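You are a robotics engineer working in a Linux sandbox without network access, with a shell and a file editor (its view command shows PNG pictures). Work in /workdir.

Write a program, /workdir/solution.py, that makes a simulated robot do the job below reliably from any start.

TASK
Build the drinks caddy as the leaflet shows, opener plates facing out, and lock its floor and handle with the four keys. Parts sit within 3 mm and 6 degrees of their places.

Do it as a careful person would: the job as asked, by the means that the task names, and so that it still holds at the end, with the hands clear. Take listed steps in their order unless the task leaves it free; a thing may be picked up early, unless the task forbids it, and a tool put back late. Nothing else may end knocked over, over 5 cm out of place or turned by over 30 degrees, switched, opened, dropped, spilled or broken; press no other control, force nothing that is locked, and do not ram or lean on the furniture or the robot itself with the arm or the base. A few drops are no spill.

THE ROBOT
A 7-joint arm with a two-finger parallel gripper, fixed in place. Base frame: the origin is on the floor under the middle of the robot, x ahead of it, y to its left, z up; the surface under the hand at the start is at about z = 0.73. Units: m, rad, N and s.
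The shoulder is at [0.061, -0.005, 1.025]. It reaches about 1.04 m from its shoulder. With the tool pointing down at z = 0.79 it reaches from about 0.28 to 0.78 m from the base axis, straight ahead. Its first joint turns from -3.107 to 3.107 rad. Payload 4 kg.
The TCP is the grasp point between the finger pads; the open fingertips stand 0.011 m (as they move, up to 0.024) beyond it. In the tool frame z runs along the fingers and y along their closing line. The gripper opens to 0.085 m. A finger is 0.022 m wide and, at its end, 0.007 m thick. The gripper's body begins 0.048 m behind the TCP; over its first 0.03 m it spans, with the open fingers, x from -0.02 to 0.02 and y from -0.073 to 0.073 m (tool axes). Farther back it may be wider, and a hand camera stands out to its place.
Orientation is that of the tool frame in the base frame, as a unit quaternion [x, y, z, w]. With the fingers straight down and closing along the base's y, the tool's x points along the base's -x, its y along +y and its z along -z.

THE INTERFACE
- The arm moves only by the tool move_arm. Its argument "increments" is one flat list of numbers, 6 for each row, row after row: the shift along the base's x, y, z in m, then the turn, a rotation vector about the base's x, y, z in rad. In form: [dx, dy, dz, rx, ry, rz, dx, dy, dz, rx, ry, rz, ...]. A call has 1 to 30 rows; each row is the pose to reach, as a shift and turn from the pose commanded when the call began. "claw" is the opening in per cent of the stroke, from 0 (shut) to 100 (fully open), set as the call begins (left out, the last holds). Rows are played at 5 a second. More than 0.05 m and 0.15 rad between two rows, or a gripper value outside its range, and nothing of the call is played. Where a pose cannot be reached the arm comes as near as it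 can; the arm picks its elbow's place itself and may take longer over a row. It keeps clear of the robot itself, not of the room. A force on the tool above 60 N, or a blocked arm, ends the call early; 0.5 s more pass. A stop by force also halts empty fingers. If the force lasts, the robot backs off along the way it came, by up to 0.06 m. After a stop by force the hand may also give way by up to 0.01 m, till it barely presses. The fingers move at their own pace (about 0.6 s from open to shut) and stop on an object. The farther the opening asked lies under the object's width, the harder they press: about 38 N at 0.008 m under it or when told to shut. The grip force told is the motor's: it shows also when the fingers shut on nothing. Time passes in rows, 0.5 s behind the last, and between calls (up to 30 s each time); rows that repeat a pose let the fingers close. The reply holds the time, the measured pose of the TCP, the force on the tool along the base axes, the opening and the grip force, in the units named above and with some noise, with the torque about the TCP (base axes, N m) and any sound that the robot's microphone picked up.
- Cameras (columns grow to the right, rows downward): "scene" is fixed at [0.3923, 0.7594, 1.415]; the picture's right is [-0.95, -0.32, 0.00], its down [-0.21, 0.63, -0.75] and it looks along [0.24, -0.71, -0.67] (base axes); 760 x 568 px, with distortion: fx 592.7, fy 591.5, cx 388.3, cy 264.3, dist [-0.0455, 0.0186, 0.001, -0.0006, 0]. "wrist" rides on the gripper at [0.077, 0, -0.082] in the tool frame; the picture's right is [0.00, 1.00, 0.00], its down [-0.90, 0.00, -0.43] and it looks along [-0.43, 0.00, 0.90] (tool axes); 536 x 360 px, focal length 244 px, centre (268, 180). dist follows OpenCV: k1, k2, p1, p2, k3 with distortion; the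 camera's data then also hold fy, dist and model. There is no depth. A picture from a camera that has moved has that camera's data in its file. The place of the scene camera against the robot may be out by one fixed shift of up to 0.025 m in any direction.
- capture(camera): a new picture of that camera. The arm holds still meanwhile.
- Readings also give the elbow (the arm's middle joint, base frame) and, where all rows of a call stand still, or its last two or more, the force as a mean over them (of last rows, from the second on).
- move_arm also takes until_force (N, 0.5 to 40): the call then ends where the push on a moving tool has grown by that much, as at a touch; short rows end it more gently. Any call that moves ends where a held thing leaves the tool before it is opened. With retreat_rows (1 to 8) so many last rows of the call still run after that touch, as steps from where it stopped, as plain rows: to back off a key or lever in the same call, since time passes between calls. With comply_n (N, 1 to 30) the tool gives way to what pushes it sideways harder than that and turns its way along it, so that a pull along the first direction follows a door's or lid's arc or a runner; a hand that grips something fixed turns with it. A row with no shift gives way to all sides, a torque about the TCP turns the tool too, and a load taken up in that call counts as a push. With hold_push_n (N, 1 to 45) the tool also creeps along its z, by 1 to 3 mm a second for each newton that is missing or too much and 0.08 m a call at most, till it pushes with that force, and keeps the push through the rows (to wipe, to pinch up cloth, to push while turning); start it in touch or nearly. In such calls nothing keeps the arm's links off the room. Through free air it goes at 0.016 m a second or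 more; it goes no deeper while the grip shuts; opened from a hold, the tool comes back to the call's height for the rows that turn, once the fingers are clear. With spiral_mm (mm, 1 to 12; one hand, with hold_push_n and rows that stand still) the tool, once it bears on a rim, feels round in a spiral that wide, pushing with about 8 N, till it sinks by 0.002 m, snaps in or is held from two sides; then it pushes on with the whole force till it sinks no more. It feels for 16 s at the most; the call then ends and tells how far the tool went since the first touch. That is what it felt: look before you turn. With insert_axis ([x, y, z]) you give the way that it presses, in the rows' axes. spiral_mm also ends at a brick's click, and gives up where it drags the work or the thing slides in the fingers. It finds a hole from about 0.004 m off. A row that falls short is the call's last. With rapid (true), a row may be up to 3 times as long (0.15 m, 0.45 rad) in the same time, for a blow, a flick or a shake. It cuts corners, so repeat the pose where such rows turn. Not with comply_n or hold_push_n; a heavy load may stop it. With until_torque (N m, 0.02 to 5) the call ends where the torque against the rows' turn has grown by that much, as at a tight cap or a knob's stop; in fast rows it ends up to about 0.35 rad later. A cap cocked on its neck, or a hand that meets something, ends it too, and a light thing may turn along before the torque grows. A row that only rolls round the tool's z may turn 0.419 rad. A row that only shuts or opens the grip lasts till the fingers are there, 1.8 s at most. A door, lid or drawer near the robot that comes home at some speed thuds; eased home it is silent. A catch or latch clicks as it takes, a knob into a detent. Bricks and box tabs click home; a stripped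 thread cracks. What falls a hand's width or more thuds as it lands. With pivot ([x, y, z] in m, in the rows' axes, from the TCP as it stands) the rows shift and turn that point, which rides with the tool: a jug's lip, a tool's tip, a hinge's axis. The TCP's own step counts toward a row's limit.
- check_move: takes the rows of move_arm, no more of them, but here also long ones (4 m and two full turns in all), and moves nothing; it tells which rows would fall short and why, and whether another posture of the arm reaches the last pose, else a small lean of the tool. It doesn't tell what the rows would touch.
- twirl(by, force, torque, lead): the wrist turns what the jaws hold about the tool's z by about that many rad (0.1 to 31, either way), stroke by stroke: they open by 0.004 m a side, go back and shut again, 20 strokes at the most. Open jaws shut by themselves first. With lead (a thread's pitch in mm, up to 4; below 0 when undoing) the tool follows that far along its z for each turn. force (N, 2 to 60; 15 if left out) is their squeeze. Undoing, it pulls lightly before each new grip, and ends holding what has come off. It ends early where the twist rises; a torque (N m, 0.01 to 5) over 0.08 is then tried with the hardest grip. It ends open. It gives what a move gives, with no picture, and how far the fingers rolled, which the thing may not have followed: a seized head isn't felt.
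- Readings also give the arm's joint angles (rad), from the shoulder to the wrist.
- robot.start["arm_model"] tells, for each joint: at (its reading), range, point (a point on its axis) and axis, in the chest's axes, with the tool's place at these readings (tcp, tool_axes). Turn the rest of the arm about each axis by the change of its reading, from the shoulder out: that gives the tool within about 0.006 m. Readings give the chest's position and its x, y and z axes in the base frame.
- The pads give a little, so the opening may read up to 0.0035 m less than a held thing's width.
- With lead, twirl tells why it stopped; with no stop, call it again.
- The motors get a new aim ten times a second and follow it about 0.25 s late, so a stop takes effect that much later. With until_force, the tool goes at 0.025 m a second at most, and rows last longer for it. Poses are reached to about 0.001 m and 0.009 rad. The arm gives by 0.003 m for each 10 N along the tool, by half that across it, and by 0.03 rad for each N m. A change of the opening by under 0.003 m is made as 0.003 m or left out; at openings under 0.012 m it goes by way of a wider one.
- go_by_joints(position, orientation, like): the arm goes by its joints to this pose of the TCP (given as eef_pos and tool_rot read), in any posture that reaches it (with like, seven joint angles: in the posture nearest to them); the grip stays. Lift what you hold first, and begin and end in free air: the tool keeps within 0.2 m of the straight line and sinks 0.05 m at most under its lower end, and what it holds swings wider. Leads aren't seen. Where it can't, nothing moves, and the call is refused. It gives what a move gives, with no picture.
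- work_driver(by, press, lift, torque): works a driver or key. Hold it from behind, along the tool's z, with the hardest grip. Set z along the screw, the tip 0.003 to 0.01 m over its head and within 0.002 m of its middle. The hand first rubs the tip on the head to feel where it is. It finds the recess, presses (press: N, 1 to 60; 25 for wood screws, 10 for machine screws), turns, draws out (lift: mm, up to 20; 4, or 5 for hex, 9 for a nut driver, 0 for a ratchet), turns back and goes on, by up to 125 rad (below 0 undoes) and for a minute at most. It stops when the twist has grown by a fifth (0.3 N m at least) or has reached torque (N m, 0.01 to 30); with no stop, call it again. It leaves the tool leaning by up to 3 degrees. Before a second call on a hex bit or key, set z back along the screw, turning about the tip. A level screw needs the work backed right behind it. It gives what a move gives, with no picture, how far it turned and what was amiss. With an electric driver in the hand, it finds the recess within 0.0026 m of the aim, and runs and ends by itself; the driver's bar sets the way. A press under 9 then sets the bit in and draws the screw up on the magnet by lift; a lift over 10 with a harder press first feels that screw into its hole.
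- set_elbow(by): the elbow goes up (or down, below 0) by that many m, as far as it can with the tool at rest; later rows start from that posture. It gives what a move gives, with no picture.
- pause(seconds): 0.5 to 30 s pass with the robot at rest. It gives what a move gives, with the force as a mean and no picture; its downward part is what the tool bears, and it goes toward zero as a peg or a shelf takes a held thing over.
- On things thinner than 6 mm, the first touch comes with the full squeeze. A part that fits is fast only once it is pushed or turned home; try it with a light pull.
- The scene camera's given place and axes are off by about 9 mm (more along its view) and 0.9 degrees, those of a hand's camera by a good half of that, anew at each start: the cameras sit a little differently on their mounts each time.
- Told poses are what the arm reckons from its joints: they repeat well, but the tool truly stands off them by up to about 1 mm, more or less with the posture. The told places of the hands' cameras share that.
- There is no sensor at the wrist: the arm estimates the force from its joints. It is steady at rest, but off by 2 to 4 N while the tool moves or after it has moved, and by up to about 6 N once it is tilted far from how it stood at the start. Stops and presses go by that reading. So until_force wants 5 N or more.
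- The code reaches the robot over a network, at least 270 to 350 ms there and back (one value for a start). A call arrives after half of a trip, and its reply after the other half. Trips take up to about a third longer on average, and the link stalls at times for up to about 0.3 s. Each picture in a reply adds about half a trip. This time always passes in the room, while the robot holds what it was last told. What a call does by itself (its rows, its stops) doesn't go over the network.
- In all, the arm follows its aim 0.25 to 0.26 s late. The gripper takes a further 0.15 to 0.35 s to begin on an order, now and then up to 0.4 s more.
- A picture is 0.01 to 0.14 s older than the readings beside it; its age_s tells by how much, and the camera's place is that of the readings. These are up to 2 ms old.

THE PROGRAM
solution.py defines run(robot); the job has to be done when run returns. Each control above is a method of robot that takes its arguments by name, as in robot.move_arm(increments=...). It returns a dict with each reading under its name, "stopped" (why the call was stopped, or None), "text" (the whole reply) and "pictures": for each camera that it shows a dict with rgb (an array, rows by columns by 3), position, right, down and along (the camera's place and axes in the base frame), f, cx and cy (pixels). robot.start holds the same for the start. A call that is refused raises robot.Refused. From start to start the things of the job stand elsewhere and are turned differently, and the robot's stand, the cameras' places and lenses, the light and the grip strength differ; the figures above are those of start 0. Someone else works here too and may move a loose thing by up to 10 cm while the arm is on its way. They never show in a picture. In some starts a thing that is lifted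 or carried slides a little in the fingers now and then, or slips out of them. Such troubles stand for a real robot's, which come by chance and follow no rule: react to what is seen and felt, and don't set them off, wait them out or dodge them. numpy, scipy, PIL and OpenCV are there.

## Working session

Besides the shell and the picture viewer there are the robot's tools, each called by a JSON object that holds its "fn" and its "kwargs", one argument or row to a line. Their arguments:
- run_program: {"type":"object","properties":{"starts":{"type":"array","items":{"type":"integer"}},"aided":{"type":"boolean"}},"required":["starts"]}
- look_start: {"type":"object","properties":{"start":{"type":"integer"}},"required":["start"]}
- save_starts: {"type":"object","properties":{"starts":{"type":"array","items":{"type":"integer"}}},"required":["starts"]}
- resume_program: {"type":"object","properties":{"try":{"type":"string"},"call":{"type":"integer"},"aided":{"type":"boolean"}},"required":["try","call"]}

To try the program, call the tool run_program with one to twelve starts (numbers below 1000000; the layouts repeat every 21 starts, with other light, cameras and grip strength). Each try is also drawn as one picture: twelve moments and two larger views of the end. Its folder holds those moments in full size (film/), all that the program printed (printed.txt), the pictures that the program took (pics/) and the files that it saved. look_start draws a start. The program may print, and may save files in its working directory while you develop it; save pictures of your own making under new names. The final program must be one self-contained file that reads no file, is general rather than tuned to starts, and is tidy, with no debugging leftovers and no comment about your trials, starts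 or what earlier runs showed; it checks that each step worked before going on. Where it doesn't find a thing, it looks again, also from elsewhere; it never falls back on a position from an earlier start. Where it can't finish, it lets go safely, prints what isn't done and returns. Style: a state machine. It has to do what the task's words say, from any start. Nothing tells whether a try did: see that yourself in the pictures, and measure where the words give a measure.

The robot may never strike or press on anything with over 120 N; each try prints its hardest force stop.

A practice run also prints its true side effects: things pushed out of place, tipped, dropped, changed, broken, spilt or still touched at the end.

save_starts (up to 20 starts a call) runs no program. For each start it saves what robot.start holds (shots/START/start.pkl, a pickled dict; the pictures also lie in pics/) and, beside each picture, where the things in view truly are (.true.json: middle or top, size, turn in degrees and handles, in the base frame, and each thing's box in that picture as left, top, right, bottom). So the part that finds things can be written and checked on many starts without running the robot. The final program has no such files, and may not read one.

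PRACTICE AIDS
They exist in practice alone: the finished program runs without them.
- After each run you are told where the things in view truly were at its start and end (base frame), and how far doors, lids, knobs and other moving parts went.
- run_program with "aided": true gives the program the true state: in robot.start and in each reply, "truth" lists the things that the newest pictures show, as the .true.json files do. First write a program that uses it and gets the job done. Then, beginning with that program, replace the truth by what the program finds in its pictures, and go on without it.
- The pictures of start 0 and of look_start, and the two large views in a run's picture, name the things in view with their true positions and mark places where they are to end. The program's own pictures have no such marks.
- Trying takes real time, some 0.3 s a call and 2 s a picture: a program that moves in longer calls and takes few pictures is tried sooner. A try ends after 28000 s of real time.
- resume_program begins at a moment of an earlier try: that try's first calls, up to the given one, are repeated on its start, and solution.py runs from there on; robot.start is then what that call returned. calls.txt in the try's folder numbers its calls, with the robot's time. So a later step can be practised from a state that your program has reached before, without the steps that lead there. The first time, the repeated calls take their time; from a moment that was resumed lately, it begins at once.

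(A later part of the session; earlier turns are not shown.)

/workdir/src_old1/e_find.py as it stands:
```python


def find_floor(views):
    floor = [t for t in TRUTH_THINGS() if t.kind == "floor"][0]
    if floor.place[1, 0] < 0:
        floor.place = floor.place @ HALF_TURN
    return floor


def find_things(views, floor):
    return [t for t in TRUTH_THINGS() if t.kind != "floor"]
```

```bash
cd /workdir && cat src/c_arm.py src/d_plan.py
```

```text
# ---------------------------------------------------------------- reach and free space

SHOULDER = np.array([0.061, 0.0, 1.025])
UPPER_ARM, FOREARM, WRIST, STRETCH = 0.4207, 0.3144, 0.3095, 0.727
DOWN = np.diag([1.0, -1.0, -1.0])


class Trouble(Exception):
    """A step did not go as planned."""


def raised(place, height):
    return shift(z=height) @ place


def wrist_offset(tool):
    return tool[:3, 3] - WRIST * tool[:3, 2] - SHOULDER


def attitude(tool):
    """The tool's lean from straight down, the bearing of the wrist, and the camera's bearing from that."""
    axis = np.cross([0, 0, -1], tool[:3, 2])
    slant = axis * np.arccos(np.clip(-tool[2, 2], -1, 1)) / max(np.linalg.norm(axis), 1e-9)
    offset = wrist_offset(tool)
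    bearing = np.arctan2(offset[1], offset[0])
    return slant, bearing, wrap(heading(turn(-slant) @ tool[:3, :3]) - bearing)


def reach_margin(tool):
    """How far a pose lies inside what the arm reaches with its elbow up, in millimetres or degrees."""
    offset = wrist_offset(tool)
    span = np.linalg.norm(offset)
    margin = min(STRETCH - span, span - 0.26) / MM
    if margin < 0:
        return margin
    along = offset / span
    up = np.array([0, 0, 1]) - along[2] * along
    foot = (UPPER_ARM ** 2 - FOREARM ** 2 + span ** 2) / (2 * span)
    elbow = foot * along + np.sqrt(UPPER_ARM ** 2 - foot ** 2) * up / np.linalg.norm(up)
    bend = np.arccos((offset - elbow) @ tool[:3, 2] / FOREARM) / DEG
    return min(margin, 116 - bend, 155 - abs(attitude(tool)[2]) / DEG)


def drawn_in(tool):
    """The same pose, moved level toward the robot if that is needed to reach it."""
    offset = wrist_offset(tool)
    level = np.linalg.norm(offset[:2])
    excess = max(level - np.sqrt(max((STRETCH - 0.008) ** 2 - offset[2] ** 2, 0.01)), 0)
    return pose(np.r_[-offset[:2] * excess / level, 0]) @ tool


def glide(a, b, length, angle):
    """Poses on the straight line from a to b; the camera never swings past the robot's side."""
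    (slant_a, *twist_a), (slant_b, *twist_b) = attitude(a), attitude(b)
    start = np.r_[a[:3, 3], slant_a, sum(twist_a)]
    change = np.r_[b[:3, 3], slant_b, sum(twist_b)] - start
    count = int(np.ceil(max(np.linalg.norm(change[:3]) / length, np.linalg.norm(change[3:]) / angle, 1)))
    steps = start + change * np.arange(1, count + 1)[:, None] / count
    return [pose(s[:3], turn(s[3:6]) @ turn([0, 0, s[6]]) @ DOWN) for s in steps]


@lru_cache(maxsize=None)
def bare_hand(opening):
    return Solids([Thing("hand", np.eye(4), hand_shape(opening))])


class Space:
    """Things to keep clear of. The table and the `close` ones are placed so surely that the hand may come nearer."""

    FAR, TRUST = 15.0, 4.0

    def __init__(self, things, close=()):
        self.far = Solids([t for t in things if t not in close])
        self.close = Solids(close)

    def gap(self, body, place):
        height = (np.min(body.cloud @ place[2, :3]) + place[2, 3] - TABLE) / MM
        return min(self.far.gap(body, place, self.FAR * MM) / MM,
                   self.close.gap(body, place, self.FAR * MM) / MM + self.TRUST,
                   np.interp(height, (-100, 0, 1.2, 10, 20), (-100, 0, 10, 12, 20)))

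    def sweep(self, body, places, least=-np.inf):
        """The smallest gap (mm) of a body on straight lines through some places."""
        smallest = self.gap(body, places[0])
        for a, b in zip(places, places[1:]):
            for place in between(a, b, 0.012, 0.08):
                if smallest < least:
                    return smallest
                smallest = min(smallest, self.gap(body, place))
        return smallest

    def route(self, bodies, start, end, sag=0):
        """The corners of a clear way from `start` to `end`: up, across and down if that can be.

        The way across leaves room for a held part to slide down by `sag` millimetres."""
        def gap(tool):
            return min(self.gap(body, tool) for body in bodies)

        def clear(a, b, need=12.0):
            return all(reach_margin(p) > -1 and gap(p) >= need for p in glide(a, b, 0.012, 0.08)[::-1])

        leaving, arriving = (min(gap(p) - 0.7, 6.0) for p in (start, end))
        near = np.linalg.norm(start[:2, 3] - end[:2, 3]) < 0.03
        if near and gap(start) > 0 and clear(start, end, min(leaving, arriving) if apart(start, end)[1] < 20 else 12):
            return [start, end]
        for slack in sorted({sag, 0}, reverse=True):
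            for level in max(start[2, 3], end[2, 3]) + np.arange(0, 0.4, 0.02):
                up, over = (drawn_in(raised(p, (level - p[2, 3]) / MM)) for p in (start, end))
                if (clear(end, over, arriving) and clear(start, up, leaving) and gap(up) > 9 and clear(up, over)
                        and (not slack or clear(raised(up, -slack), raised(over, -slack), 3))):
                    return [up, over, end]

        chance = np.random.default_rng(0)
        trees = [[[start]], [[end]]]
        for round_ in range(1500):
            side = round_ % 2
            path = trees[side][chance.integers(len(trees[side]))]
            step = chance.normal((0, 0, 0.04, 0, 0, 0), (0.05, 0.05, 0.04, 0.1, 0.1, 0.2)) * chance.uniform(0.3, 1.5)
            node = stepped(path[-1], step)
            if gap(node) < 12 or not clear(path[-1], node, 12.0 if len(path) > 1 else (leaving, arriving)[side]):
                continue
            trees[side].append(path + [node])
            for other in sorted(trees[1 - side][1:], key=lambda p: len(p) * 40 + apart(p[-1], node)[0])[:2]:
                if clear(node, other[-1]):
                    corners = path + [node] + other[::-1]
                    return (corners[::-1] if side else corners)[1:]
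        raise Trouble("no clear way for the arm")


# ---------------------------------------------------------------- the arm

class Arm:
    """`tool` is the measured pose and `aim` the commanded one, which is reckoned along."""

    def __init__(self, robot):
        self.robot, self.lens = robot, Lens()
        self._note(robot.start)
        self.aim = self.tool

    def _note(self, reply):
        self.tool = pose(reply["eef_pos"], Rotation.from_quat(reply["tool_rot"]).as_matrix())
        self.opening = reply["gripper_width"] / MM
        self.force = np.array(reply["contact_force"])
        self.joints, self.stopped = reply["joint angles"], reply["stopped"]

    def play(self, poses, **options):
        """Goes through the poses; returns False if something stopped the tool."""
        resting = self.force
        for first in range(0, len(poses), 30):
            batch = poses[first:first + 30]
            rows = np.concatenate([step_between(self.aim, p) for p in batch])
            self._note(self.robot.move_arm(increments=rows.tolist(), **options))
            distance, angle = apart(self.tool, batch[-1])
            guarded = "until_force" in options
            pressing = np.linalg.norm(self.force - resting) > options.get("until_force", 15) or (guarded and distance > 6)
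            if self.stopped or (not pressing and (distance > 10 or angle > 3)):
                self.aim = self.tool
                return False
            self.aim = stepped(batch[-1], (0.3 if distance < 2 else 0) * step_between(batch[-1], self.tool))
            if pressing and guarded:
                return False
        return True

    def move(self, target, pace=0.04):
        if not self.play(glide(self.aim, target, pace, 0.13)):
            raise Trouble(f"the arm did not get to its pose ({self.stopped})")

    def shifted(self, vector):
        return pose(vector) @ self.aim

    def settle(self, target, point=(0, 0, 0)):
        """Brings a point of the tool's frame exactly to where it lies at the target pose."""
        distance, angle = apart(self.tool, target)
        if distance > 5 or angle > 0.5:
            self.move(target, 0.02)
        goal = apply(target, point) - self.tool[:3, :3] @ point
        if np.linalg.norm(goal - self.tool[:3, 3]) > 0.4 * MM:
            self.move(self.shifted(goal - self.aim[:3, 3]))

    def feel(self, direction, marks, paces, force):
        """Goes slowly past marks (mm) along a direction; returns True if the tool met something."""
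        distances = [0.0]
        for mark, pace in zip(marks, paces):
            count = int(np.ceil(abs(mark - distances[-1]) / pace))
            distances += list(np.linspace(distances[-1], mark, count + 1)[1:])
        return not self.play([self.shifted(np.multiply(direction, d * MM)) for d in distances[1:]], until_force=force)

    def set_opening(self, opening):
        self._note(self.robot.move_arm(increments=[0.0] * 6, claw=float(np.clip(100 * opening / FULL_OPENING, 0, 100))))

    def is_wound(self):
        """Whether the first joint points so far from the wrist that it may run into its stop."""
        return abs(wrap(self.joints[0] - attitude(self.tool)[1])) > 1.4

    def raise_elbow(self):
        self._note(self.robot.set_elbow(by=0.4))

    def swing_to(self, target):
        """Goes by the joints into the elbow-up posture at a pose."""
        _, bearing, twist = attitude(target)
        self._note(self.robot.go_by_joints(
            position=target[:3, 3].tolist(), orientation=Rotation.from_matrix(target[:3, :3]).as_quat().tolist(),
            like=[float(bearing), 0.6, 0.0, 1.3, 0.0, 1.1, float(twist)]))
        self.aim = self.tool

    def look(self, held=()):
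        view = View(self.robot.capture(camera="wrist")["pictures"]["wrist"], self.opening, self.lens, held)
        self.tool = view.tool
        return view


# ---------------------------------------------------------------- grips and seats

ENOUGH, PLENTY = 3.0, 9.0
SILL, DECK, HOVER = 172.5, 24, 32


class Grip:
    """A way to hold a part. `cost` tells, in millimetres of clearance, how much less it is liked."""

    def __init__(self, width, point, toward, tilt=0, roll=0, cost=0.0, spare=18, approach=40.0, frame=np.eye(4)):
        self.width, self.cost, self.approach = width, cost, approach
        self.wide, self.loose = round(width + spare), round(width + min(spare, 9))
        self.tool = frame @ grasp(point, toward, tilt, roll, width)
        self.start = frame @ shift(z=approach) @ inv(frame) @ self.tool


def key_grip(tilt, cost):
    """Across the head, with the pads set outward so that they stay off the end."""
    return Grip(28, (11 * np.cos(tilt * DEG) - 4, 0, 23.5 + 11 * np.sin(abs(tilt) * DEG)), 0, tilt, cost=cost, spare=14)


END_GRIPS = [Grip(18, (0, 0, 165), toward, tilt, cost=abs(tilt) / 5, approach=60)
             for toward in (90, -90) for tilt in (0, 10, 20, -10)]
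SIDE_GRIPS = [Grip(8, (0, along * sense, 48), 90 * sense, tilt, cost=abs(tilt) / 5 + abs(along - 16) / 8)
              for sense in (1, -1) for along in (16, 28, 0) for tilt in (0, 12, -10)]
CROSS_GRIPS = [Grip(6, (0, along * sense, 29), 90 * sense, tilt, cost=abs(tilt) / 5 + abs(along - 22) / 8)
               for sense in (1, -1) for along in (22, 0) for tilt in (0, 12, 24)]
SHORT_GRIPS = [Grip(6, (0, along * sense, 36), 90 * sense, tilt, cost=abs(along - 20) / 4)
               for sense in (1, -1) for along, tilt in ((20, 12), (20, 9), (25, 15))]
LOW_KEY_GRIPS = [key_grip(tilt, cost) for tilt, cost in ((-27, 0), (-24, 0.5), (-31, 0.5))]
HIGH_KEY_GRIPS = [key_grip(tilt, abs(tilt + 10) / 8) for tilt in (-10, 0, -20, -30)]
THREAD_GRIPS = [Grip(26, (-26, 0, 1.5 + 11 * np.sin(tilt * DEG)), 0, tilt, cost=(44 - tilt) / 8, spare=12)
                for tilt in (44, 34, 24)]
PUSH_GRIPS = [Grip(26, (50, 0, 5), 0, tilt, spare=12) for tilt in (18, 10)]
CENTRE_GRIPS = [Grip(26, (0, 0, 5), toward, 10, spare=12) for toward in (0, 180)]
DRAG_GRIPS = [Grip(50, (along, 0, 8), toward, tilt, cost=abs(tilt) / 5, spare=14)
              for along in (98, -98) for toward in (0, 180) for tilt in (0, -15, 15)]
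PARK_GRIPS = {
    "key": [Grip(width, (0, 0, height), toward, tilt, cost=abs(tilt) / 8 + toward / 90 + (height - 24) / 4, spare=14)
            for width, toward in ((28, 0), (11, 90)) for tilt in (0, -18, 18, -32, 32) for height in (24, 31)],
    "handle": [Grip(26, (along, 0, 7.5), 0, 0, roll, cost=abs(roll) / 4 + abs(along) / 30, spare=12)
               for along in (0, 40, -40) for roll in (0, 8, -8, 14, -14)],
}
SEAT_GRIPS = {"key": LOW_KEY_GRIPS, "handle": THREAD_GRIPS, "end": END_GRIPS, "side": SIDE_GRIPS,
              "cross divider": CROSS_GRIPS, "short divider": SHORT_GRIPS}


def bar_grips(rest, low, high, depth, spare):
    """Grips for a lying end, on the bar between its rim and a hole; one finger goes into the hole."""
    frame = shift(z=(low + high) / 2) @ pose(rotation=RESTS["end"][rest][:3, :3].T)
    return [Grip(high - low, (0, 0, 9 - depth), toward, spare=spare, frame=frame) for toward in (90, -90)]


@lru_cache(maxsize=None)
def turning_grips(kind, rest):
    """Grips across the axis about which a fallen part turns to its next rest; the hand leans before and after.

    An end is too wide for that, and is taken by the bar over its hole."""
    if kind == "end":
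        return bar_grips(rest, 191.7, 212, 16.5, 7)
    grips, then = [], RESTS[kind][NEXT_REST[kind][rest]][2]
    for up in [(RESTS[kind][rest] @ flip)[2] for flip in flips(kind)]:
        frame = pose(rotation=np.c_[then[:3], np.cross(up[:3], then[:3]), up[:3]])
        points = apply(inv(frame), SHAPES[kind].solids[0][1]) / MM
        low, high = points.min(0), points.max(0)
        for tilt, inset in [(45, 30), (35, 30), (55, 30)] + [(45, 8), (55, 4)] * (kind in BOARDS):
            point = np.maximum((low + high) / 2, high - (inset, np.inf, 30))
            sin, cos = np.sin(tilt * DEG), np.cos(tilt * DEG)
            lowest = (1.5 + 11 * cos - then[3] / MM, -np.inf, 1.5 + 11 * sin - up[3] / MM)
            tip = np.maximum(point - 8 * np.array([sin, 0, cos]), lowest)
            cost = (abs(tilt - 45) + 30 - inset) / 6
            grips += [Grip(high[1] - low[1], tip, toward, tilt * sense, cost=cost, spare=12, frame=frame)
                      for toward, sense in ((0, -1), (180, 1))]
    return grips


@lru_cache(maxsize=None)
def shifting_grips(kind, rest):
    """Grips from above for a fallen part that first has to go to a better spot."""
    if kind == "end":
        return turning_grips(kind, rest) + bar_grips(rest, 0, 11.5, 12, 5) if rest else END_GRIPS
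    size, grips = np.ptp(apply(RESTS[kind][rest], body(kind).cloud), axis=0) / MM, []
    for axis, toward in ((1, 0), (1, 180), (0, 90), (0, -90)):
        for along in (0, 0.28, -0.28) if size[1 - axis] > 100 else (0,):
            for tilt in (0, 20, -20) if size[axis] < 75 else ():
                height = max(1.5 + 11 * np.sin(abs(tilt) * DEG), size[2] - 24)
                point = np.r_[np.roll((along * size[1 - axis], 0), 1 - axis), height]
                grips.append(Grip(size[axis], point, toward, tilt, cost=abs(tilt) / 8 + size[axis] / 20 + 6 * abs(along),
                                  spare=12, frame=inv(RESTS[kind][rest])))
    return grips
< truncated lines 304-369 >
    sides = {"left": 1, "right": -1}
    key_way = [shift(14, 0, 38), shift(0, 0, 26), home]
    nose_down = shift(-77, 0, SILL + 9.6) @ spin(y=2) @ shift(z=-9)
    steps = [[end_seat(f"{name} end", side, hand) for hand in (1, -1)] for name, side in sides.items()]
    steps += [[Seat(f"{name} floor key", "key", "press", shift(92.5, 0, 2), key_way, LOW_KEY_GRIPS, side,
                    [swaying(0, 4, 15, 0.5, 2.2)])] for name, side in sides.items()]
    steps += [[Seat(f"{name} side", "side", "lower", shift(0, 72, 24) @ along, [shift(z=96), shift(z=86), home],
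                    SIDE_GRIPS, side, [corner_by_corner()])] for name, side in (("far", -1), ("near", 1))]
    halving = [swaying(0, 4, 15, 2.1, 2.1), swaying(15, 28, 34, 2.1, 2.1)]
    steps.append([Seat("cross divider", "cross divider", "lower", shift(z=48), [shift(z=66), shift(z=52), home],
                       CROSS_GRIPS, 1, halving)])
    steps.append([Seat("short divider", "short divider", "drop", shift(z=48) @ along,
                       [shift(z=64) @ spin(z=askew), shift(z=52), shift(z=18)], SHORT_GRIPS, 1, halving)
                  for askew in (20, -20)])
    threading = [nose_down @ shift(x) @ shift(77, 0, -SILL) for x in (-140, -125, 0)]
    steps.append([Seat("handle's first end", "handle", "thread", shift(-77, 0, SILL), threading, THREAD_GRIPS, side)
                  for side in (1, -1)])
    steps.append(PUSH_SEATS)
    centring = [Seat("handle's middle", "handle", "centre", shift(z=SILL), [home, home], CENTRE_GRIPS)]
    for name, side in sides.items():
        steps += [centring, [Seat(f"{name} handle key", "key", "lower", shift(93, 0, SILL - 4), key_way, HIGH_KEY_GRIPS, side,
                                  [swaying(0, 4, 15, 1.9, 1.9)])]]
    return steps + [centring]


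STEPS = leaflet_steps()
RIDER_SEATS = [seat for seat, in STEPS[-4:]]


@lru_cache(maxsize=None)
def body(kind):
    return Solids([Thing(kind, np.eye(4))])


def pick_margin(space, place, grip, least=-np.inf):
    tools = [place @ grip.tool, place @ grip.start]
    margin = min(reach_margin(tools[0]) + 2, reach_margin(tools[1]) + 8)
    return margin if margin < least else min(margin, space.sweep(bare_hand(grip.wide), tools, least))


def put_margin(space, kind, way, grip, least=-np.inf):
    tools = [place @ grip.tool for place in way]
    margin = min(reach_margin(tool) for tool in tools)
    if margin < least:
        return margin
    margin = min([margin] + [space.far.gap(body(kind), place) / MM for place in way])
    return margin if margin < least else min(margin, space.sweep(bare_hand(grip.loose), tools, least))


class Errand:
    """One part, taken with one grip (from its other side if `flip` is a half turn) to one seat."""

    def __init__(self, part, flip, grip, seat, merit=0.0):
        self.part, self.flip, self.grip, self.seat, self.merit = part, flip, grip, seat, merit


def space_to_pick(part, things, built):
    """The space around a part; the hand may come close to the caddy where the part is in it."""
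    inside = Solids(built).gap(body(part.kind), part.place) < 5 * MM
    return Space([t for t in things if t is not part], [t for t in built if inside and t is not part])


def best_errand(parts, seats, frame, things, built, enough=ENOUGH):
    """The errand with the most room for the hand, or None if none has enough."""
    best = None
    for part in parts:
        putting = Space([t for t in things if t is not part], [t for t in built if t is not part])
        picking = space_to_pick(part, things, built)
        for seat in seats:
            way = [frame @ place for place in seat.way]
            for grip in sorted(seat.grips, key=lambda g: g.cost):
                least = max(enough, best.merit + grip.cost) if best else enough
                put = min(put_margin(putting, part.kind, way, grip, least), PLENTY) if least < PLENTY else 0
                for flip in flips(part.kind) if put > least else []:
                    place = part.place @ flip
                    if seat.manner == "push" and max(apart(place, way[0])) > 70:
                        continue
                    margin = min(put, pick_margin(picking, place, grip, least))
                    twists = sum(abs(attitude(p @ grip.tool)[2]) for p in (place, way[-1]))
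                    merit = margin - grip.cost - 0.2 * twists - apart(place, way[0])[0] / 400
                    if margin > enough and (best is None or merit > best.merit):
                        best = Errand(part, flip, grip, seat, merit)
    return best


# ---------------------------------------------------------------- what to do next

WORK_ZONE = Shape().solid(2, rectangle(-165, 165, -86, 86), 0, 60)


class Bench:
    """What stands where on the table, and which steps of the leaflet are left."""

    def __init__(self):
        self.steps = list(STEPS)
        self.things, self.built = [], []
        self.ground, self.site = None, None

    @property
    def frame(self):
        return self.built[0].place

    def others(self, *things):
        return [t for t in self.things if t not in things]

    def fitted(self, kind):
        return [t for t in self.built if t.kind == kind]

    def riders(self):
        """The handle and its keys, which can slide together in the ends."""
        return [t for t in self.built if t.place[2, 3] > TABLE + 0.1]

    def home_riders(self):
        """Takes the handle and its keys to be in their very places; returns them."""
        for thing in self.riders():
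            homes = [self.frame @ seat.home for seat in RIDER_SEATS if seat.kind == thing.kind]
            thing.place = min(homes, key=lambda home: apart(home, thing.place)[0])
        return self.riders()

    def seated(self, seat, place):
        """A pose of a seat in the base frame; the handle's keys go with the handle, which can slide."""
        slack = [t.place[:2, 3] - self.frame[:2, 3] for t in self.fitted("handle") if seat.kind == "key"]
        return pose(np.r_[sum(slack, np.zeros(2)), 0]) @ self.frame @ place

    def loose(self, *kinds):
        return [t for t in self.things if t.kind in kinds and t not in self.built]

    def next_errand(self):
        """Stands up what has fallen, clears the work zone, draws the floor to a good site, then follows the leaflet."""
        if len(self.built) > 1:
            self.site = self.frame
        elif self.site is None:
            self.site = self._pick_site()
        return self._righting() or self._clearing() or self._dragging() or self._building()

    def _righting(self):
        fallen = [part for part in self.loose(*SEAT_GRIPS) if is_fallen(part)]
        for enough in (ENOUGH, 0.5, -3):
            for part in sorted(fallen, key=lambda t: -Solids([t]).cloud[:, 2].mean()):
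                rests = sorted(range(len(RESTS[part.kind])), key=partial(lean, part))
                for rest in [rest for rest in rests if lean(part, rest) < 75]:
                    then = NEXT_REST[part.kind][rest]
                    errand = (rest and self._parking(part, then, turning_grips(part.kind, rest), max(enough, 0.5))
                              or self._parking(part, rest, shifting_grips(part.kind, rest), enough))
                    if errand:
                        return errand
        if fallen:
            raise Trouble(f"there is no way to stand the fallen {fallen[0].kind} up")
        return None

    def _clearing(self):
        for part in self.loose(*PARK_GRIPS):
            grips = THREAD_GRIPS if part.kind == "handle" else PARK_GRIPS["key"]
            if part.parkings < 3 and not self._well_placed(part, part.place, grips, ENOUGH):
                errand = self._parking(part, 0, PARK_GRIPS[part.kind])
                if errand:
                    return errand
        return None

    def _dragging(self):
        if max(apart(self.frame, self.site)) < 4:
            return None
        errand = self._drag_to(self.site, self.things)
        if errand is None:
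            raise Trouble("there is no room to draw the floor to its site")
        return errand

    def _building(self):
        seats = self.steps[0]
        kind = seats[0].kind
        parts = self.fitted(kind) if seats[0].manner in ("push", "centre") else self.loose(kind)
        if kind in ("end", "side") and parts:
            parts = [min(parts, key=lambda t: apart(t.place, self.frame @ seats[0].home)[0])]
        errand = best_errand(parts, seats, self.frame, self.things, self.built)
        for part in parts:
            if errand is None and part in self.loose(*PARK_GRIPS) and not self._takers(part, seats[0].grips):
                errand = self._parking(part, 0, PARK_GRIPS[kind])
        errand = errand or best_errand(parts, seats, self.frame, self.things, self.built, 0.5)
        if errand is None:
            raise Trouble(f"there is no way to bring the {seats[0].name} to its place")
        return errand

    def _drag_to(self, site, things):
        steps = [inv(self.frame) @ p for p in [self.frame] + between(self.frame, site, 0.02, 0.1)]
        seat = Seat("floor's site", "floor", "drag", shift(), steps, DRAG_GRIPS)
        return best_errand(self.built, [seat], self.frame, things, self.built)

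    def _pick_site(self):
        """The nearest place for the floor at which every step is in reach and has room."""
        fixed = [t for t in self.things if t.kind not in PARK_GRIPS or not self._takers(t, PARK_GRIPS[t.kind])]
        spread = np.arange(-90, 91, 15)
        moves = sorted(((x, y, yaw) for x in spread for y in spread for yaw in (0, -7, 7, -14, 14)),
                       key=lambda m: np.hypot(m[0], m[1]) + 3 * abs(m[2]))
        for need, drift in ((ENOUGH + 2.5, 4), (ENOUGH + 0.5, 4), (ENOUGH + 0.5, 2), (ENOUGH + 0.5, 0)):
            for x, y, yaw in moves:
                site = shift(x, y) @ self.frame @ spin(z=yaw)
                if self._workable(site, fixed, need, drift) and (not (x or y or yaw) or self._drag_to(site, fixed)):
                    return site
        raise Trouble("there is no place with room to build the caddy")

    def _workable(self, site, fixed, need, drift):
        """Tries each step against reach and the things that stay; the caddy itself leaves room for the hand.

        The floor's keys must stay in reach if the ends, in going on, turn the floor by `drift` degrees and shift it."""
        for (seat,), x, yaw in product(self.steps[2:4], (-2 * drift, 2 * drift), (-drift, drift)):
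            if all(reach_margin(site @ shift(x) @ spin(z=yaw) @ seat.way[0] @ grip.tool) < ENOUGH for grip in seat.grips):
                return False
        for seats in self.steps[2:4] + self.steps[:2] + self.steps[4:]:
            around = [t for t in fixed if t.kind not in ("floor", "end", seats[0].kind)]
            space = Space(around)
            for frame in [site] + [site @ shift(-6)] * (seats is self.steps[1]):
                if not any(put_margin(space, seat.kind, [frame @ p for p in seat.way], grip, need) >= need
                           for seat in seats for grip in seat.grips):
                    return False
        return True

    def _finished_space(self, part):
        """The space around a loose part once the caddy stands."""
        caddy = [Thing("floor", self.site)] + [Thing(seats[0].kind, self.site @ seats[0].home) for seats in STEPS[:8]]
        return Space(caddy + self.others(part, *self.built))

    def _well_placed(self, part, place, grips, need, for_now=False):
        """Whether a part can be taken with one of some grips: at once, or out of the work zone when its turn comes."""
        zones = Solids([Thing("zone", p, WORK_ZONE) for p in (self.site, self.frame)])
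        if not for_now and zones.gap(body(part.kind), place) / MM < need + 2:
            return False
        space = Space(self.others(part)) if for_now else self._finished_space(part)
        return any(pick_margin(space, place @ flip, grip, need) > need for grip in grips for flip in flips(part.kind))

    def _spots(self, part, rest=0, room=15):
        """Bare places on the table with `room` millimetres all round, the nearest first."""
        around, spots = Solids(self.others(part)), self.ground.spots
        for x, y in spots[np.argsort(np.linalg.norm(spots - part.place[:2, 3], axis=1))]:
            for yaw in np.r_[np.arctan2(y, x) / DEG + np.array([0, 90, 180, -90, 45, -45, 135, -135]), 90, -90] * DEG:
                place = on_table(x, y, yaw) @ RESTS[part.kind][rest]
                if self.ground.bare(part.kind, place) and around.gap(body(part.kind), place, room * MM) >= room * MM:
                    yield place

    def _deck_spots(self, part, rest):
        """Places on top of the floor, for an end that lies flat."""
        around, ways = Solids(self.others(part, self.built[0])), range(-40, 41, 20)
        for x, y, yaw in sorted(product(ways, ways, range(0, 360, 30)), key=lambda spot: np.hypot(*spot[:2])):
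            place = self.frame @ shift(x, y, DECK) @ spin(z=yaw) @ shift(18 * RESTS["end"][rest][0, 2]) @ RESTS["end"][rest]
            if part.kind == "end" and rest and around.gap(body("end"), place) > 5 * MM:
                yield place

    def _takers(self, part, grips, enough=ENOUGH):
        """Those of some grips with which a part can be taken from where it is."""
        space = space_to_pick(part, self.things, self.built)
        return [g for g in grips if any(pick_margin(space, part.place @ flip, g, enough) > enough for flip in flips(part.kind))]

    def _parking(self, part, rest, grips, enough=ENOUGH):
        """An errand that puts a part down in some rest, at a spot from which it can be taken on."""
        grips = self._takers(part, grips, enough)
        later = turning_grips(part.kind, rest) if rest else SEAT_GRIPS[part.kind]
        for need in (PLENTY, ENOUGH + 2) if grips else ():
            for place in chain(self._spots(part, rest, 30 if rest and need == PLENTY else 15), self._deck_spots(part, rest)):
                if self._well_placed(part, place, later, need, rest > 0):
                    seats = [table_seat(part.kind, inv(self.frame) @ place, grips)]
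                    errand = best_errand([part], seats, self.frame, self.things, self.built, enough)
                    if errand and self._room_for(part, place, errand.grip):
                        return errand
        return None

    def _room_for(self, part, place, grip):
        space = Space(self.others(part, *self.built[:1]), self.built[:1])
        return put_margin(space, part.kind, [raised(place, HOVER), place], grip, ENOUGH + 2) > ENOUGH + 2

    def resting_spot(self, part, rest, grips):
        """A place to stand a held part, with room for the hand at each of some grips."""
        for room in (50, 30, 15):
            for place in self._spots(part, rest, room):
                if all(self._room_for(part, place, grip) for grip in grips):
                    return place
        raise Trouble(f"there is no room to put the {part.kind} down")
```

```bash
cd /workdir && sed -n 88,162p src/d_plan.py
```

```text
                height = max(1.5 + 11 * np.sin(abs(tilt) * DEG), size[2] - 24)
                point = np.r_[np.roll((along * size[1 - axis], 0), 1 - axis), height]
                grips.append(Grip(size[axis], point, toward, tilt, cost=abs(tilt) / 8 + size[axis] / 20 + 6 * abs(along),
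                                  spare=12, frame=inv(RESTS[kind][rest])))
    return grips


def straight(first, last, pace):
    """Rows of an insertion. Each gives the depth, two sideways offsets (mm) and a pitch (degrees)."""
    return [(depth, 0, 0, 0) for depth in np.linspace(first, last, int(np.ceil(abs(last - first) / pace)) + 1)[1:]]


def swaying(first, mouth, last, across, along):
    """Rows that go slowly and in circles through the mouth of an opening; as they die away, they centre it."""
    share = np.linspace(0, 1.2, 54)
    size, angle = np.interp(share, (0, 0.15, 0.5, 0.9, 1.2), (0, 0.6, 1, 1, 0)), share * 10 * np.pi
    depth = mouth - 1.5 + 6 * np.minimum(share, 1)
    circles = zip(depth, across * size * np.cos(angle), along * size * np.sin(angle), 0 * share)
    return straight(first, mouth - 1.5, 2) + list(circles) + straight(mouth + 4.5, last, 2)


def creeping(first, last, radius=1.4):
    """A slow advance in circles that swell and shrink, so that an end that leans along is set free again."""
    swells = int(np.ceil(abs(last - first) / 5))
    share = np.linspace(0, 1, 27 * swells + 1)[1:]
    size, angle = radius * np.abs(np.sin(share * swells * np.pi)), share * swells * 7.5 * np.pi
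    return list(zip(first + (last - first) * share, size * np.cos(angle), size * np.sin(angle), 0 * share))


def corner_by_corner():
    """A side goes in pitched: one corner finds its groove, and is pushed deep into it while the other finds its own."""
    rows = swaying(0, 5, 10, 2.5, 0) + swaying(10, 15.4, 30, 2.5, 0)
    return [(depth, across, np.interp(depth, (0, 2, 10, 13.5, 20, 26), (0, 3, 3, -2.5, -2.5, 0)),
             np.interp(depth, (0, 1.5, 22, 30), (0, 4, 4, 0))) for depth, across, _, _ in rows]


class Seat:
    """A part's way home: its poses in the caddy's frame, of which the last two bound the insertion.

    `stages` hold the rows that take the part through each opening on that last stretch."""

    def __init__(self, name, kind, manner, home, steps, grips, side=1, stages=()):
        self.name, self.kind, self.manner, self.grips, self.stages = name, kind, manner, grips, stages
        self.mirror = np.eye(4) if side > 0 else HALF_TURN
        self.home = self.mirror @ home
        self.way = [self.mirror @ step @ home for step in steps]


def end_askew(hand, depth, aside, angle):
    """An end whose mortise has its leading wall (on the side `hand`) at `depth` and `aside` of the tenon's flank."""
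    return shift(depth, hand * (25 + aside)) @ spin(z=hand * angle) @ shift(9, -hand * 25.5)


def end_seat(name, side, hand):
    outside = end_askew(hand, 117, 3.5, 9) @ shift(-77)
    seat = Seat(name, "end", "slide", shift(77), [raised(outside, HOVER), outside, shift()], END_GRIPS, side)
    seat.hand = hand
    return seat


def table_seat(kind, place, grips):
    return Seat(f"{kind}'s spot on the table", kind, "park", place, [shift(z=HOVER), shift()], grips)


PUSH_SEATS = [Seat("handle", "handle", "push", shift(z=SILL), [shift(x, 0, 0.6) for x in (-77, -48, 0)], PUSH_GRIPS, side)
              for side in (1, -1)]


def leaflet_steps():
    """The leaflet's steps in order; each lists the seats of which one is to be filled."""
    home, along = shift(), spin(z=90)
    sides = {"left": 1, "right": -1}
    key_way = [shift(14, 0, 38), shift(0, 0, 26), home]
    nose_down = shift(-77, 0, SILL + 9.6) @ spin(y=2) @ shift(z=-9)
    steps = [[end_seat(f"{name} end", side, hand) for hand in (1, -1)] for name, side in sides.items()]
```

```bash
cd /workdir && cat src/e_find.py
```

```text
# ---------------------------------------------------------------- finding things

CELL = 2 * MM
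CORNER, CELLS = np.array([0.2, -0.55]), (420, 660)
STOCK = {"leaflet": 1, "rack": 2, "end": 2, "side": 2, "cross divider": 1, "short divider": 1, "handle": 1,
         "key block": 1, "key": 4}
FIXTURES, DARK = ("leaflet", "rack", "key block"), ("key", "cross divider")
SURE, CERTAIN = 0.55, 0.78
TUMBLES = np.diag([MM] * 3 + [DEG / 2] * 3)
SLIDES = TUMBLES[[0, 1, 5]]


def ramp(value, low, high):
    return np.clip((value - low) / (high - low), 0, 1)


def tones(rgb):
    """Warmth (red against blue), ruddiness (red and blue against green) and brightness of colours."""
    return np.log(rgb + 6) @ np.array([[1, 1, 1 / 3], [0, -2, 1 / 3], [-1, 1, 1 / 3]], np.float32)


def middle(thing):
    cloud = body(thing.kind).cloud
    return apply(thing.place, (cloud.min(0) + cloud.max(0)) / 2)


def spread(places, count, room):
    """The first of some places, passing over those within `room` millimetres and degrees of an earlier one."""
    taken = []
    for place in places:
        if len(taken) < count and all(max(apart(place, other)) > room for other in taken):
            taken.append(place)
    return taken


def silhouette(view, clouds, grow):
    """The pixels that some convex clouds of points cover, and those within `grow` of them."""
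    mask = np.zeros(view.rgb.shape[:2], np.uint8)
    for points in clouds:
        points = points[apply(inv(view.camera), points)[:, 2] > 4 * MM]
        if len(points) > 2:
            cv2.fillConvexPoly(mask, cv2.convexHull(np.rint(view.project(points)).astype(np.int32)), 1)
    return cv2.dilate(mask, np.ones((2 * grow + 1,) * 2, np.uint8)) > 0


@lru_cache(maxsize=None)
def stencil(kind, rest, height, yaw):
    """Weights that favour a thing's section at some height, and an empty ring around it."""
    solids = Solids([Thing(kind, spin(z=yaw) @ RESTS[kind][rest])])
    half = int(np.abs(solids.cloud[:, :2]).max() / CELL) + 9
    grid = np.mgrid[-half:half + 1, -half:half + 1].transpose(1, 2, 0) * CELL
    points = np.dstack([grid, np.full(grid.shape[:2], height)])
    outside = np.min([(points @ planes[:, :3].T - planes[:, 3]).max(2) for planes in solids.planes], 0) / MM
    inner = ramp(outside, 0.5, -1.5) * (outside > -25)
    ring = ramp(cv2.distanceTransform((outside > 0).astype(np.uint8), cv2.DIST_L2, 5), 1, 2.5) * (outside < 12)
    return (inner / inner.sum() - ring / ring.sum()).astype(np.float32)


class Survey:
    """Pictures from several places. A thing's section at some height must have its colour in all of them."""

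    def __init__(self, views, things=(), ground=None):
        self.views, self.astray = views, ground.astray if ground else 0
        self.clear = [~silhouette(view, view.blinds.points, 7) for view in views]
        colours = [tones(view.rgb) for view in views]
        solids, points = Solids(things), np.mgrid[0.36:0.7:0.01, -0.15:0.45:0.01, TABLE:TABLE:1j].reshape(3, -1).T
        ground = np.vstack([view.read(view.project(points)[None], colour)[0][view.sees(points, solids)]
                            for view, colour in zip(views, colours)])
        table = np.median(ground, 0)
        for width in (0.15, 0.08, 0.04, 0.03):
            table = np.median(ground[np.abs(ground - table)[:, :2].max(1) < width], 0)
        self.tones = [colour - table.astype(np.float32) for colour in colours]

    def likeness(self, kind):
        """For each picture, how well each pixel's colour suits a kind of thing."""
        maps = []
        for view, tone in zip(self.views, self.tones):
            warmth, ruddiness, brightness = np.moveaxis(tone, 2, 0)
            warm, pale = ramp(warmth, 0.07, 0.2), np.maximum(ramp(brightness, 0.22, 0.34), ramp(view.rgb[..., 1], 228, 244))
            if kind == "table":
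                maps.append(ramp(np.abs(tone[..., :2]).max(2), 0.1, 0.05) * ramp(np.abs(brightness), 0.55, 0.4))
            elif kind == "leaflet":
                maps.append(np.maximum(np.maximum(pale, ramp(brightness, 0.1, 0.25) * ramp(warmth, 0.02, 0.07)), warm / 2))
            elif kind in DARK:
                maps.append(warm * ramp(ruddiness, -0.07, -0.01) * (1 - pale))
            else:
                maps.append(np.maximum(warm, pale))
        return maps

    def evidence(self, kind, known, aloft=False):
        """The same, with NaN where the hand or a known thing is in the way.

        Flat things do not hide what lies `aloft`: it shows against racks by its hue, and against pale wood by half."""
        dull = [t for t in known if aloft and t.kind in ("rack", "key block")]
        pale = [t for t in known if aloft and t.kind in ("floor", "handle") and t.place[2, 3] < TABLE + 0.02]
        clouds = [Solids(things).points for things in (dull, pale, [t for t in known if t not in dull + pale])]
        images = []
        for view, clear, tone, like in zip(self.views, self.clear, self.tones, self.likeness(kind)):
            on_dull, on_pale, hidden = (silhouette(view, points, 2) for points in clouds)
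            like = np.where(on_dull, like * ramp(np.abs(cv2.blur(tone[..., 1], (3, 3))), 0.03, 0.06), like)
            like = np.where(on_pale & (kind not in DARK), np.minimum(like, 0.5), like)
            images.append(np.where(clear & ~hidden, like, np.nan).astype(np.float32))
        return images

    def layers(self, images, height):
        """The pictures laid on a level plane; what they do not show is NaN."""
        corners = np.array([(0, 0), (0, 100), (100, 100), (100, 0)], np.float32) + 200
        points = np.c_[CORNER + corners[:, ::-1] * CELL, np.full(4, TABLE + height)]
        out = []
        for view, image in zip(self.views, images):
            local = apply(inv(view.camera), points)
            rays = np.c_[local[:, :2] * view.focal * view.lens.zoom + local[:, 2:] * view.centre, local[:, 2]]
            plane = np.linalg.lstsq(np.c_[corners, np.ones(4)], rays, rcond=None)[0].T
            layer = cv2.warpPerspective(image, plane, CELLS[::-1], flags=cv2.INTER_LINEAR | cv2.WARP_INVERSE_MAP,
                                        borderValue=np.nan)
            rows, columns = np.ogrid[:CELLS[0], :CELLS[1]]
            out.append(np.where(plane[2, 0] * columns + plane[2, 1] * rows + plane[2, 2] > 0.02, layer, np.nan))
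        return np.array(out)

    def candidates(self, kind, rest, known, count, base=0.0):
        """The best places for a thing, each with the share of its section that the pictures bear out."""
        images = self.evidence(kind, known, base > 0.02)
        top = apply(RESTS[kind][rest], body(kind).cloud)[:, 2].max()
        heights = np.array([0.5, 0.75] if top > 0.1 else [0.35, 0.85] if top > 0.03 else [0.75]) * top
        hulls = []
        for height in heights:
            layers = self.layers(images, base + height)
            seen = np.isfinite(layers).sum(0)
            least = np.take_along_axis(np.sort(layers, 0), seen[None] // 7, 0)[0]
            hulls.append((np.nan_to_num(least) * np.minimum(0.5 + 0.2 * seen, 1)).astype(np.float32))
        yaws = np.arange(0, 360 if rest else 180, 15 if kind == "key" else 5)
        scores = np.array([sum(cv2.filter2D(hull, -1, stencil(kind, rest, height, yaw)) for hull, height in zip(hulls, heights))
                           for yaw in yaws]) / len(heights)
        best, found = scores.max(0) - np.float32(0.4) * self.astray, []
        for _ in range(count):
            cell = np.unravel_index(best.argmax(), best.shape)
            place = on_table(*(CORNER + np.array(cell) * CELL), yaws[scores[:, cell[0], cell[1]].argmax()] * DEG)
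            for flip in [np.eye(4)] + [HALF_TURN] * (rest in (1, 2)):
                found.append((best[cell], pose((0, 0, base)) @ place @ flip @ RESTS[kind][rest]))
            cv2.circle(best, (int(cell[1]), int(cell[0])), 8, -1.0, -1)
        return found

    def outlines(self, group, seeds, known, steps=SLIDES, room=85):
        """Places near some seeds, the best first, at which a group of things covers the most pixels of its colour."""
        gains = [cv2.resize(np.nan_to_num(2 * image - 1), None, fx=1 / 3, fy=1 / 3, interpolation=cv2.INTER_AREA)
                 for image in self.evidence(group[0].kind, known, steps is TUMBLES)]
        corners = [points[ConvexHull(points).vertices] for points in Solids(group).points]
        cloud, cuts = np.vstack(corners), np.cumsum([len(c) for c in corners])[:-1]

        def gain(place):
            total, points = 0.0, apply(place, cloud)
            for view, image in zip(self.views, gains):
                mask = np.zeros(image.shape, np.uint8)
                for pixels in np.split(np.clip((view.project(points) - 1) * 16 / 3, -1e5, 1e5).astype(np.int32), cuts):
                    cv2.fillConvexPoly(mask, cv2.convexHull(pixels), 1, shift=4)
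                total += np.vdot(image, mask)
            return total

        def climb(place, sizes):
            best = gain(place)
            for step in [from_step(step * sense * size) for size in sizes for step in steps for sense in (1, -1)]:
                while (value := gain(place @ step)) > best:
                    best, place = value, place @ step
            return best, place

        tries = [climb(seed, (24, 12, 12)) for seed in spread(sorted(seeds, key=gain, reverse=True), 40, room)]
        for place in spread([place for _, place in sorted(tries, key=lambda t: -t[0])], 16, room * 0.7):
            yield climb(place, (6, 6, 3, 3, 1.5))[1]

    def agreement(self, thing, others):
        """How much better a thing's colour fills its outline than the ring around that."""
        sums = np.array([[1.4, 2.0], [0.0, 2.0]])
        clouds = Solids([thing]).points
        for view, image in zip(self.views, self.evidence(thing.kind, others, np.vstack(clouds)[:, 2].min() > TABLE + 0.02)):
            inner, ring = silhouette(view, clouds, 0), silhouette(view, clouds, 5) & ~silhouette(view, clouds, 2)
            decided = np.abs(2 * image - 1)
            sums += [[np.nansum((image * decided)[part]), np.nansum(decided[part])] for part in (inner, ring)]
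        return sums[0, 0] / sums[0, 1] - sums[1, 0] / sums[1, 1]

    def verdict(self, thing, fit, others):
        """How sure a fitted thing is, from 0 to 1; its place must not be that of another."""
        taken = any(np.linalg.norm(middle(thing) - middle(other)) < 9 * MM for other in others)
        return 0.0 if taken else (fit.score + self.agreement(thing, others)) / 2

    def rate(self, thing, others, yaws=(0,)):
        """Fits a thing where it rests, and gives the verdict on it."""
        fit = fit_on_table(self.views, [thing], others, [(0, 0, 0, 0, 0, yaw) for yaw in yaws])
        fit.adopt()
        return self.verdict(thing, fit, others)

    def tone_at(self, place, face, others, slant=0.0):
        """The median tone at some points of a board's face, in the pictures that show it at some slant; NaN if none does."""
        solids, points, seen = Solids(others), apply(place, face), []
        for view, tone in zip(self.views, self.tones):
            eye = apply(inv(place), view.camera[:3, 3]) - face.mean(0)
            if abs(eye[0]) > slant * np.linalg.norm(eye):
                seen += list(view.read(view.project(points)[None], tone)[0][view.sees(points, solids)])
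        return np.median(seen, 0) if len(seen) > 5 else np.full(3, np.nan)

    def face_out(self, end, others):
        """Turns an end's pose round if the grey opener plate is on the other face; returns False if neither face is seen."""
        plate = np.mgrid[11.5:11.5:1j, -12:13:4, 120:147:4].reshape(3, -1).T * MM
        wood = np.mgrid[9.5:9.5:1j, -30:31:60, 104:147:3].reshape(3, -1).T * MM
        greyness = [np.subtract(*(self.tone_at(end.place @ flip, face, others + [end], 0.25)[0] for face in (wood, plate)))
                    for flip in (np.eye(4), HALF_TURN)]
        print("      plate", np.round(greyness, 2))
        if np.argmax(np.nan_to_num(greyness, nan=0.16)):
            end.place = end.place @ HALF_TURN
        return np.isfinite(greyness).any()

    def find_part(self, kind, known):
        """A part in a rack, in any rest on the table or on top of something flat, or leaning on other things."""
        slot = RACK_SLOTS.get(kind.split()[-1])
        places = [(0.0, t.place @ slot) for t in known if t.kind == "rack" and slot is not None]
        best, seeds = (0.0, None), []
        for base in (0, 24 * MM):
            for rest in range(len(RESTS[kind])):
                found = self.candidates(kind, rest, known, 2, base)
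                places += [(0.04 * (rest > 0), place) for score, place in found if score > 0.35]
                seeds += found
            for doubt, place in places:
                thing = Thing(kind, place)
                rating = self.rate(thing, known, (0, -14, 14) if kind == "key" else (0,)) - doubt
                print("      try", kind, round(rating, 2), place[:3, 3], place[2, :3])
                best = max(best, (rating, thing), key=lambda b: b[0])
            if best[0] > (SURE if kind == "key" else CERTAIN):
                break
            places = []
        if kind != "key" and (best[0] < CERTAIN or is_fallen(best[1])):
            best = max(best, self.find_leaning(kind, [place for _, place in seeds], known), key=lambda b: b[0])
        return [best[1]] if best[0] > SURE and (kind != "end" or self.face_out(best[1], known)) else []

    def find_leaning(self, kind, places, known):
        """The rating and the pose of a part that lies in any way near one of some places."""
        centre, others = pose(middle(Thing(kind, np.eye(4)))), Solids(known)
        tips = [(0, 0)] + [(size * x, size * y) for size in (20, 45) for x, y in ((1, 0), (-1, 0), (0, 1), (0, -1))]
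        seeds = [stepped(place @ centre, np.r_[0, 0, 0.01, place[:3, 1] * a * DEG + place[:3, 2] * b * DEG])
                 for place in places for a, b in tips]
        best = (0.0, None)
        for frame in self.outlines([Thing(kind, inv(centre))], seeds, known, TUMBLES, 15):
            thing = Thing(kind, frame @ inv(centre))
            for search in ({0: 8, 4: 6, 5: 6}, {1: 6, 2: 6, 3: 4}, {0: 4, 4: 3, 5: 3}):
                fit = Fit(self.views, [thing], others, thing.place @ centre, [3] * 6, search)
                thing = fit.moved()[0]
            sunk = max(TABLE - Solids([thing]).cloud[:, 2].min(), -others.gap(body(kind), thing.place)) / MM
            rating = self.verdict(thing, fit, known) - 0.06 - 0.3 * ramp(sunk, 3, 15)
            print("      try", kind, round(rating, 2), round(fit.score, 2), fit.count, round(sunk), thing.place[:3, 3], thing.place[2, :3])
            best = max(best, (rating, thing), key=lambda b: b[0])
        return best

    def find_group(self, group, seeds, known, enough):
        """A tall group of things on the table, given in its own frame, as it stands near one of some seeds."""
        for place in self.outlines(group, seeds, known):
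            fit = fit_on_table(self.views, [Thing(t.kind, place @ t.place) for t in group], known)
            if fit.score > enough and fit.count > 100:
                fit.adopt()
                return fit.things
        return []

    def find_leaflet(self, known):
        seeds = [on_table(x, y, 0) for x in np.arange(0.5, 1, 0.05) for y in np.arange(-0.3, 0.61, 0.1)]
        leaflet = Thing("leaflet", np.eye(4))
        leaflet.place = next(self.outlines([leaflet], seeds, known))
        return [leaflet] if self.rate(leaflet, known) > SURE - 0.15 else []

    def find_rack(self, known):
        """A full rack; its divider is told by colour, and the end's outer face by the grey opener plate."""
        full = [Thing(kind, shift(52) @ RACK_SLOTS[kind.split()[-1]]) for kind in ("end", "side", "short divider")]
        full.append(Thing("rack", shift(52)))
        likely = [place[:2, 3] for _, place in self.candidates("end", 0, known, 12, 8 * MM)]
        for spots in (likely, np.mgrid[0.42:0.85:0.06, -0.35:0.62:0.06].reshape(2, -1).T):
            group = self.find_group(full, [on_table(x, y, yaw * DEG) for x, y in spots for yaw in range(0, 360, 30)], known, 0.7)
            if group:
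                break
        else:
            return []
        end, _, divider, _ = group
        face = np.mgrid[0:0:1j, -55:56:10, 30:45:7].reshape(3, -1).T * MM
        if self.tone_at(divider.place, face, known + group[:2])[1] > 0.08:
            group[2] = Thing("cross divider", divider.place)
        return group if self.face_out(end, known + group[1:]) else []

    def find_caddy(self, built, known):
        """Moves the caddy's parts to where the pictures show them; returns whether they do."""
        fit, frame = fit_on_table(self.views, built, known), built[0].place
        if fit.score > SURE:
            fit.adopt()
            return True
        if len(built) == 1:
            floor = Thing("floor", self.candidates("floor", 0, known, 1)[0][1])
            floor.place = min((floor.place, floor.place @ HALF_TURN), key=lambda p: apart(p, frame)[1])
            found = [floor] if self.rate(floor, known) > SURE else []
        else:
            seeds = [frame @ shift(x, y) for x in range(-100, 101, 25) for y in range(-100, 101, 25)]
            found = self.find_group([Thing(t.kind, inv(frame) @ t.place) for t in built], seeds, known, SURE)
        for thing, moved in zip(built, found):
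            thing.place = moved.place
        return bool(found)

    def ground(self, things):
        """The table top between and just around the things on it, as far as the pictures show nothing else there."""
        layers = self.layers(self.evidence("table", things), 0.0)
        grey = (np.nansum(layers, 0) >= 0.5 * np.isfinite(layers).sum(0)).astype(np.uint8)
        points = Solids(things).cloud
        near, far = (next(t.place[0, 3] for t in things if t.kind == kind) for kind in ("key block", "leaflet"))
        return Ground(cv2.erode(cv2.medianBlur(grey, 9), np.ones((11, 11), np.uint8)),
                      (near - 0.052, points[:, 1].min() - 0.04), (far, points[:, 1].max() + 0.04))


class Ground:
    """Where things may be put down, and the cells that are `astray`: too far off for a part to get there."""

    def __init__(self, cells, low, high):
        self.cells, self.low, self.high = cells, np.maximum(low, CORNER), np.minimum(high, CORNER + np.subtract(CELLS, 1) * CELL)
        self.spots = np.mgrid[low[0]:high[0]:0.02, low[1]:high[1]:0.02].reshape(2, -1).T
        points = CORNER + np.indices(CELLS).transpose(1, 2, 0) * CELL
        beyond = ((points < self.low - (0.05, 0.15)) | (points > self.high + (0.05, 0.15))).any(2)
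        self.astray = beyond | (cv2.dilate(cells, np.ones((21, 21), np.uint8)) == 0)

    def bare(self, kind, place):
        points = apply(place, body(kind).cloud)[:, :2]
        inside = (points > self.low).all() and (points < self.high).all()
        return inside and self.cells[tuple(np.rint((points - CORNER) / CELL).astype(int).T)].all()


def find_floor(views):
    """The floor, with its x toward the robot's left."""
    score, place = Survey(views).candidates("floor", 0, [], 1)[0]
    if score < 0.74:
        raise Trouble("the floor is not to be seen")
    return Thing("floor", place)


def take_stock(bench, views, held):
    """Searches for the things that are missing, and for those that are not in their places; returns the things found anew.

    A thing that is not seen, where a new one covers its place, is taken to be still there."""
    survey, anew = Survey(views, bench.others(*held), bench.ground), []

    def is_short(kind):
        return sum(t.kind == kind for t in bench.things) < STOCK[kind]

    def search():
        for kind in STOCK:
            finder = {"leaflet": survey.find_leaflet, "rack": survey.find_rack}.get(kind, partial(survey.find_part, kind))
            while is_short(kind) and (found := finder(bench.others(*held))):
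                bench.things += found
                anew.extend(found)

    search()
    if not survey.find_caddy(bench.built, bench.others(*bench.built, *held)):
        raise Trouble("the caddy is not to be seen")
    lost = []
    for thing in bench.others(*bench.built, *held, *anew):
        fit = fit_on_table(views, [thing], bench.others(thing, *held))
        if fit.score > 0.72:
            fit.adopt()
        elif thing.kind not in FIXTURES and fit.count > 20:
            bench.things.remove(thing)
            lost.append(thing)
    if lost:
        search()
    for thing in lost:
        if is_short(thing.kind) and Solids(anew).gap(body(thing.kind), thing.place) < 15 * MM:
            bench.things.append(thing)
    for kind in filter(is_short, STOCK):
        raise Trouble(f"the {kind} is not to be seen")
    bench.ground = bench.ground or survey.ground(bench.things)
    return anew
```

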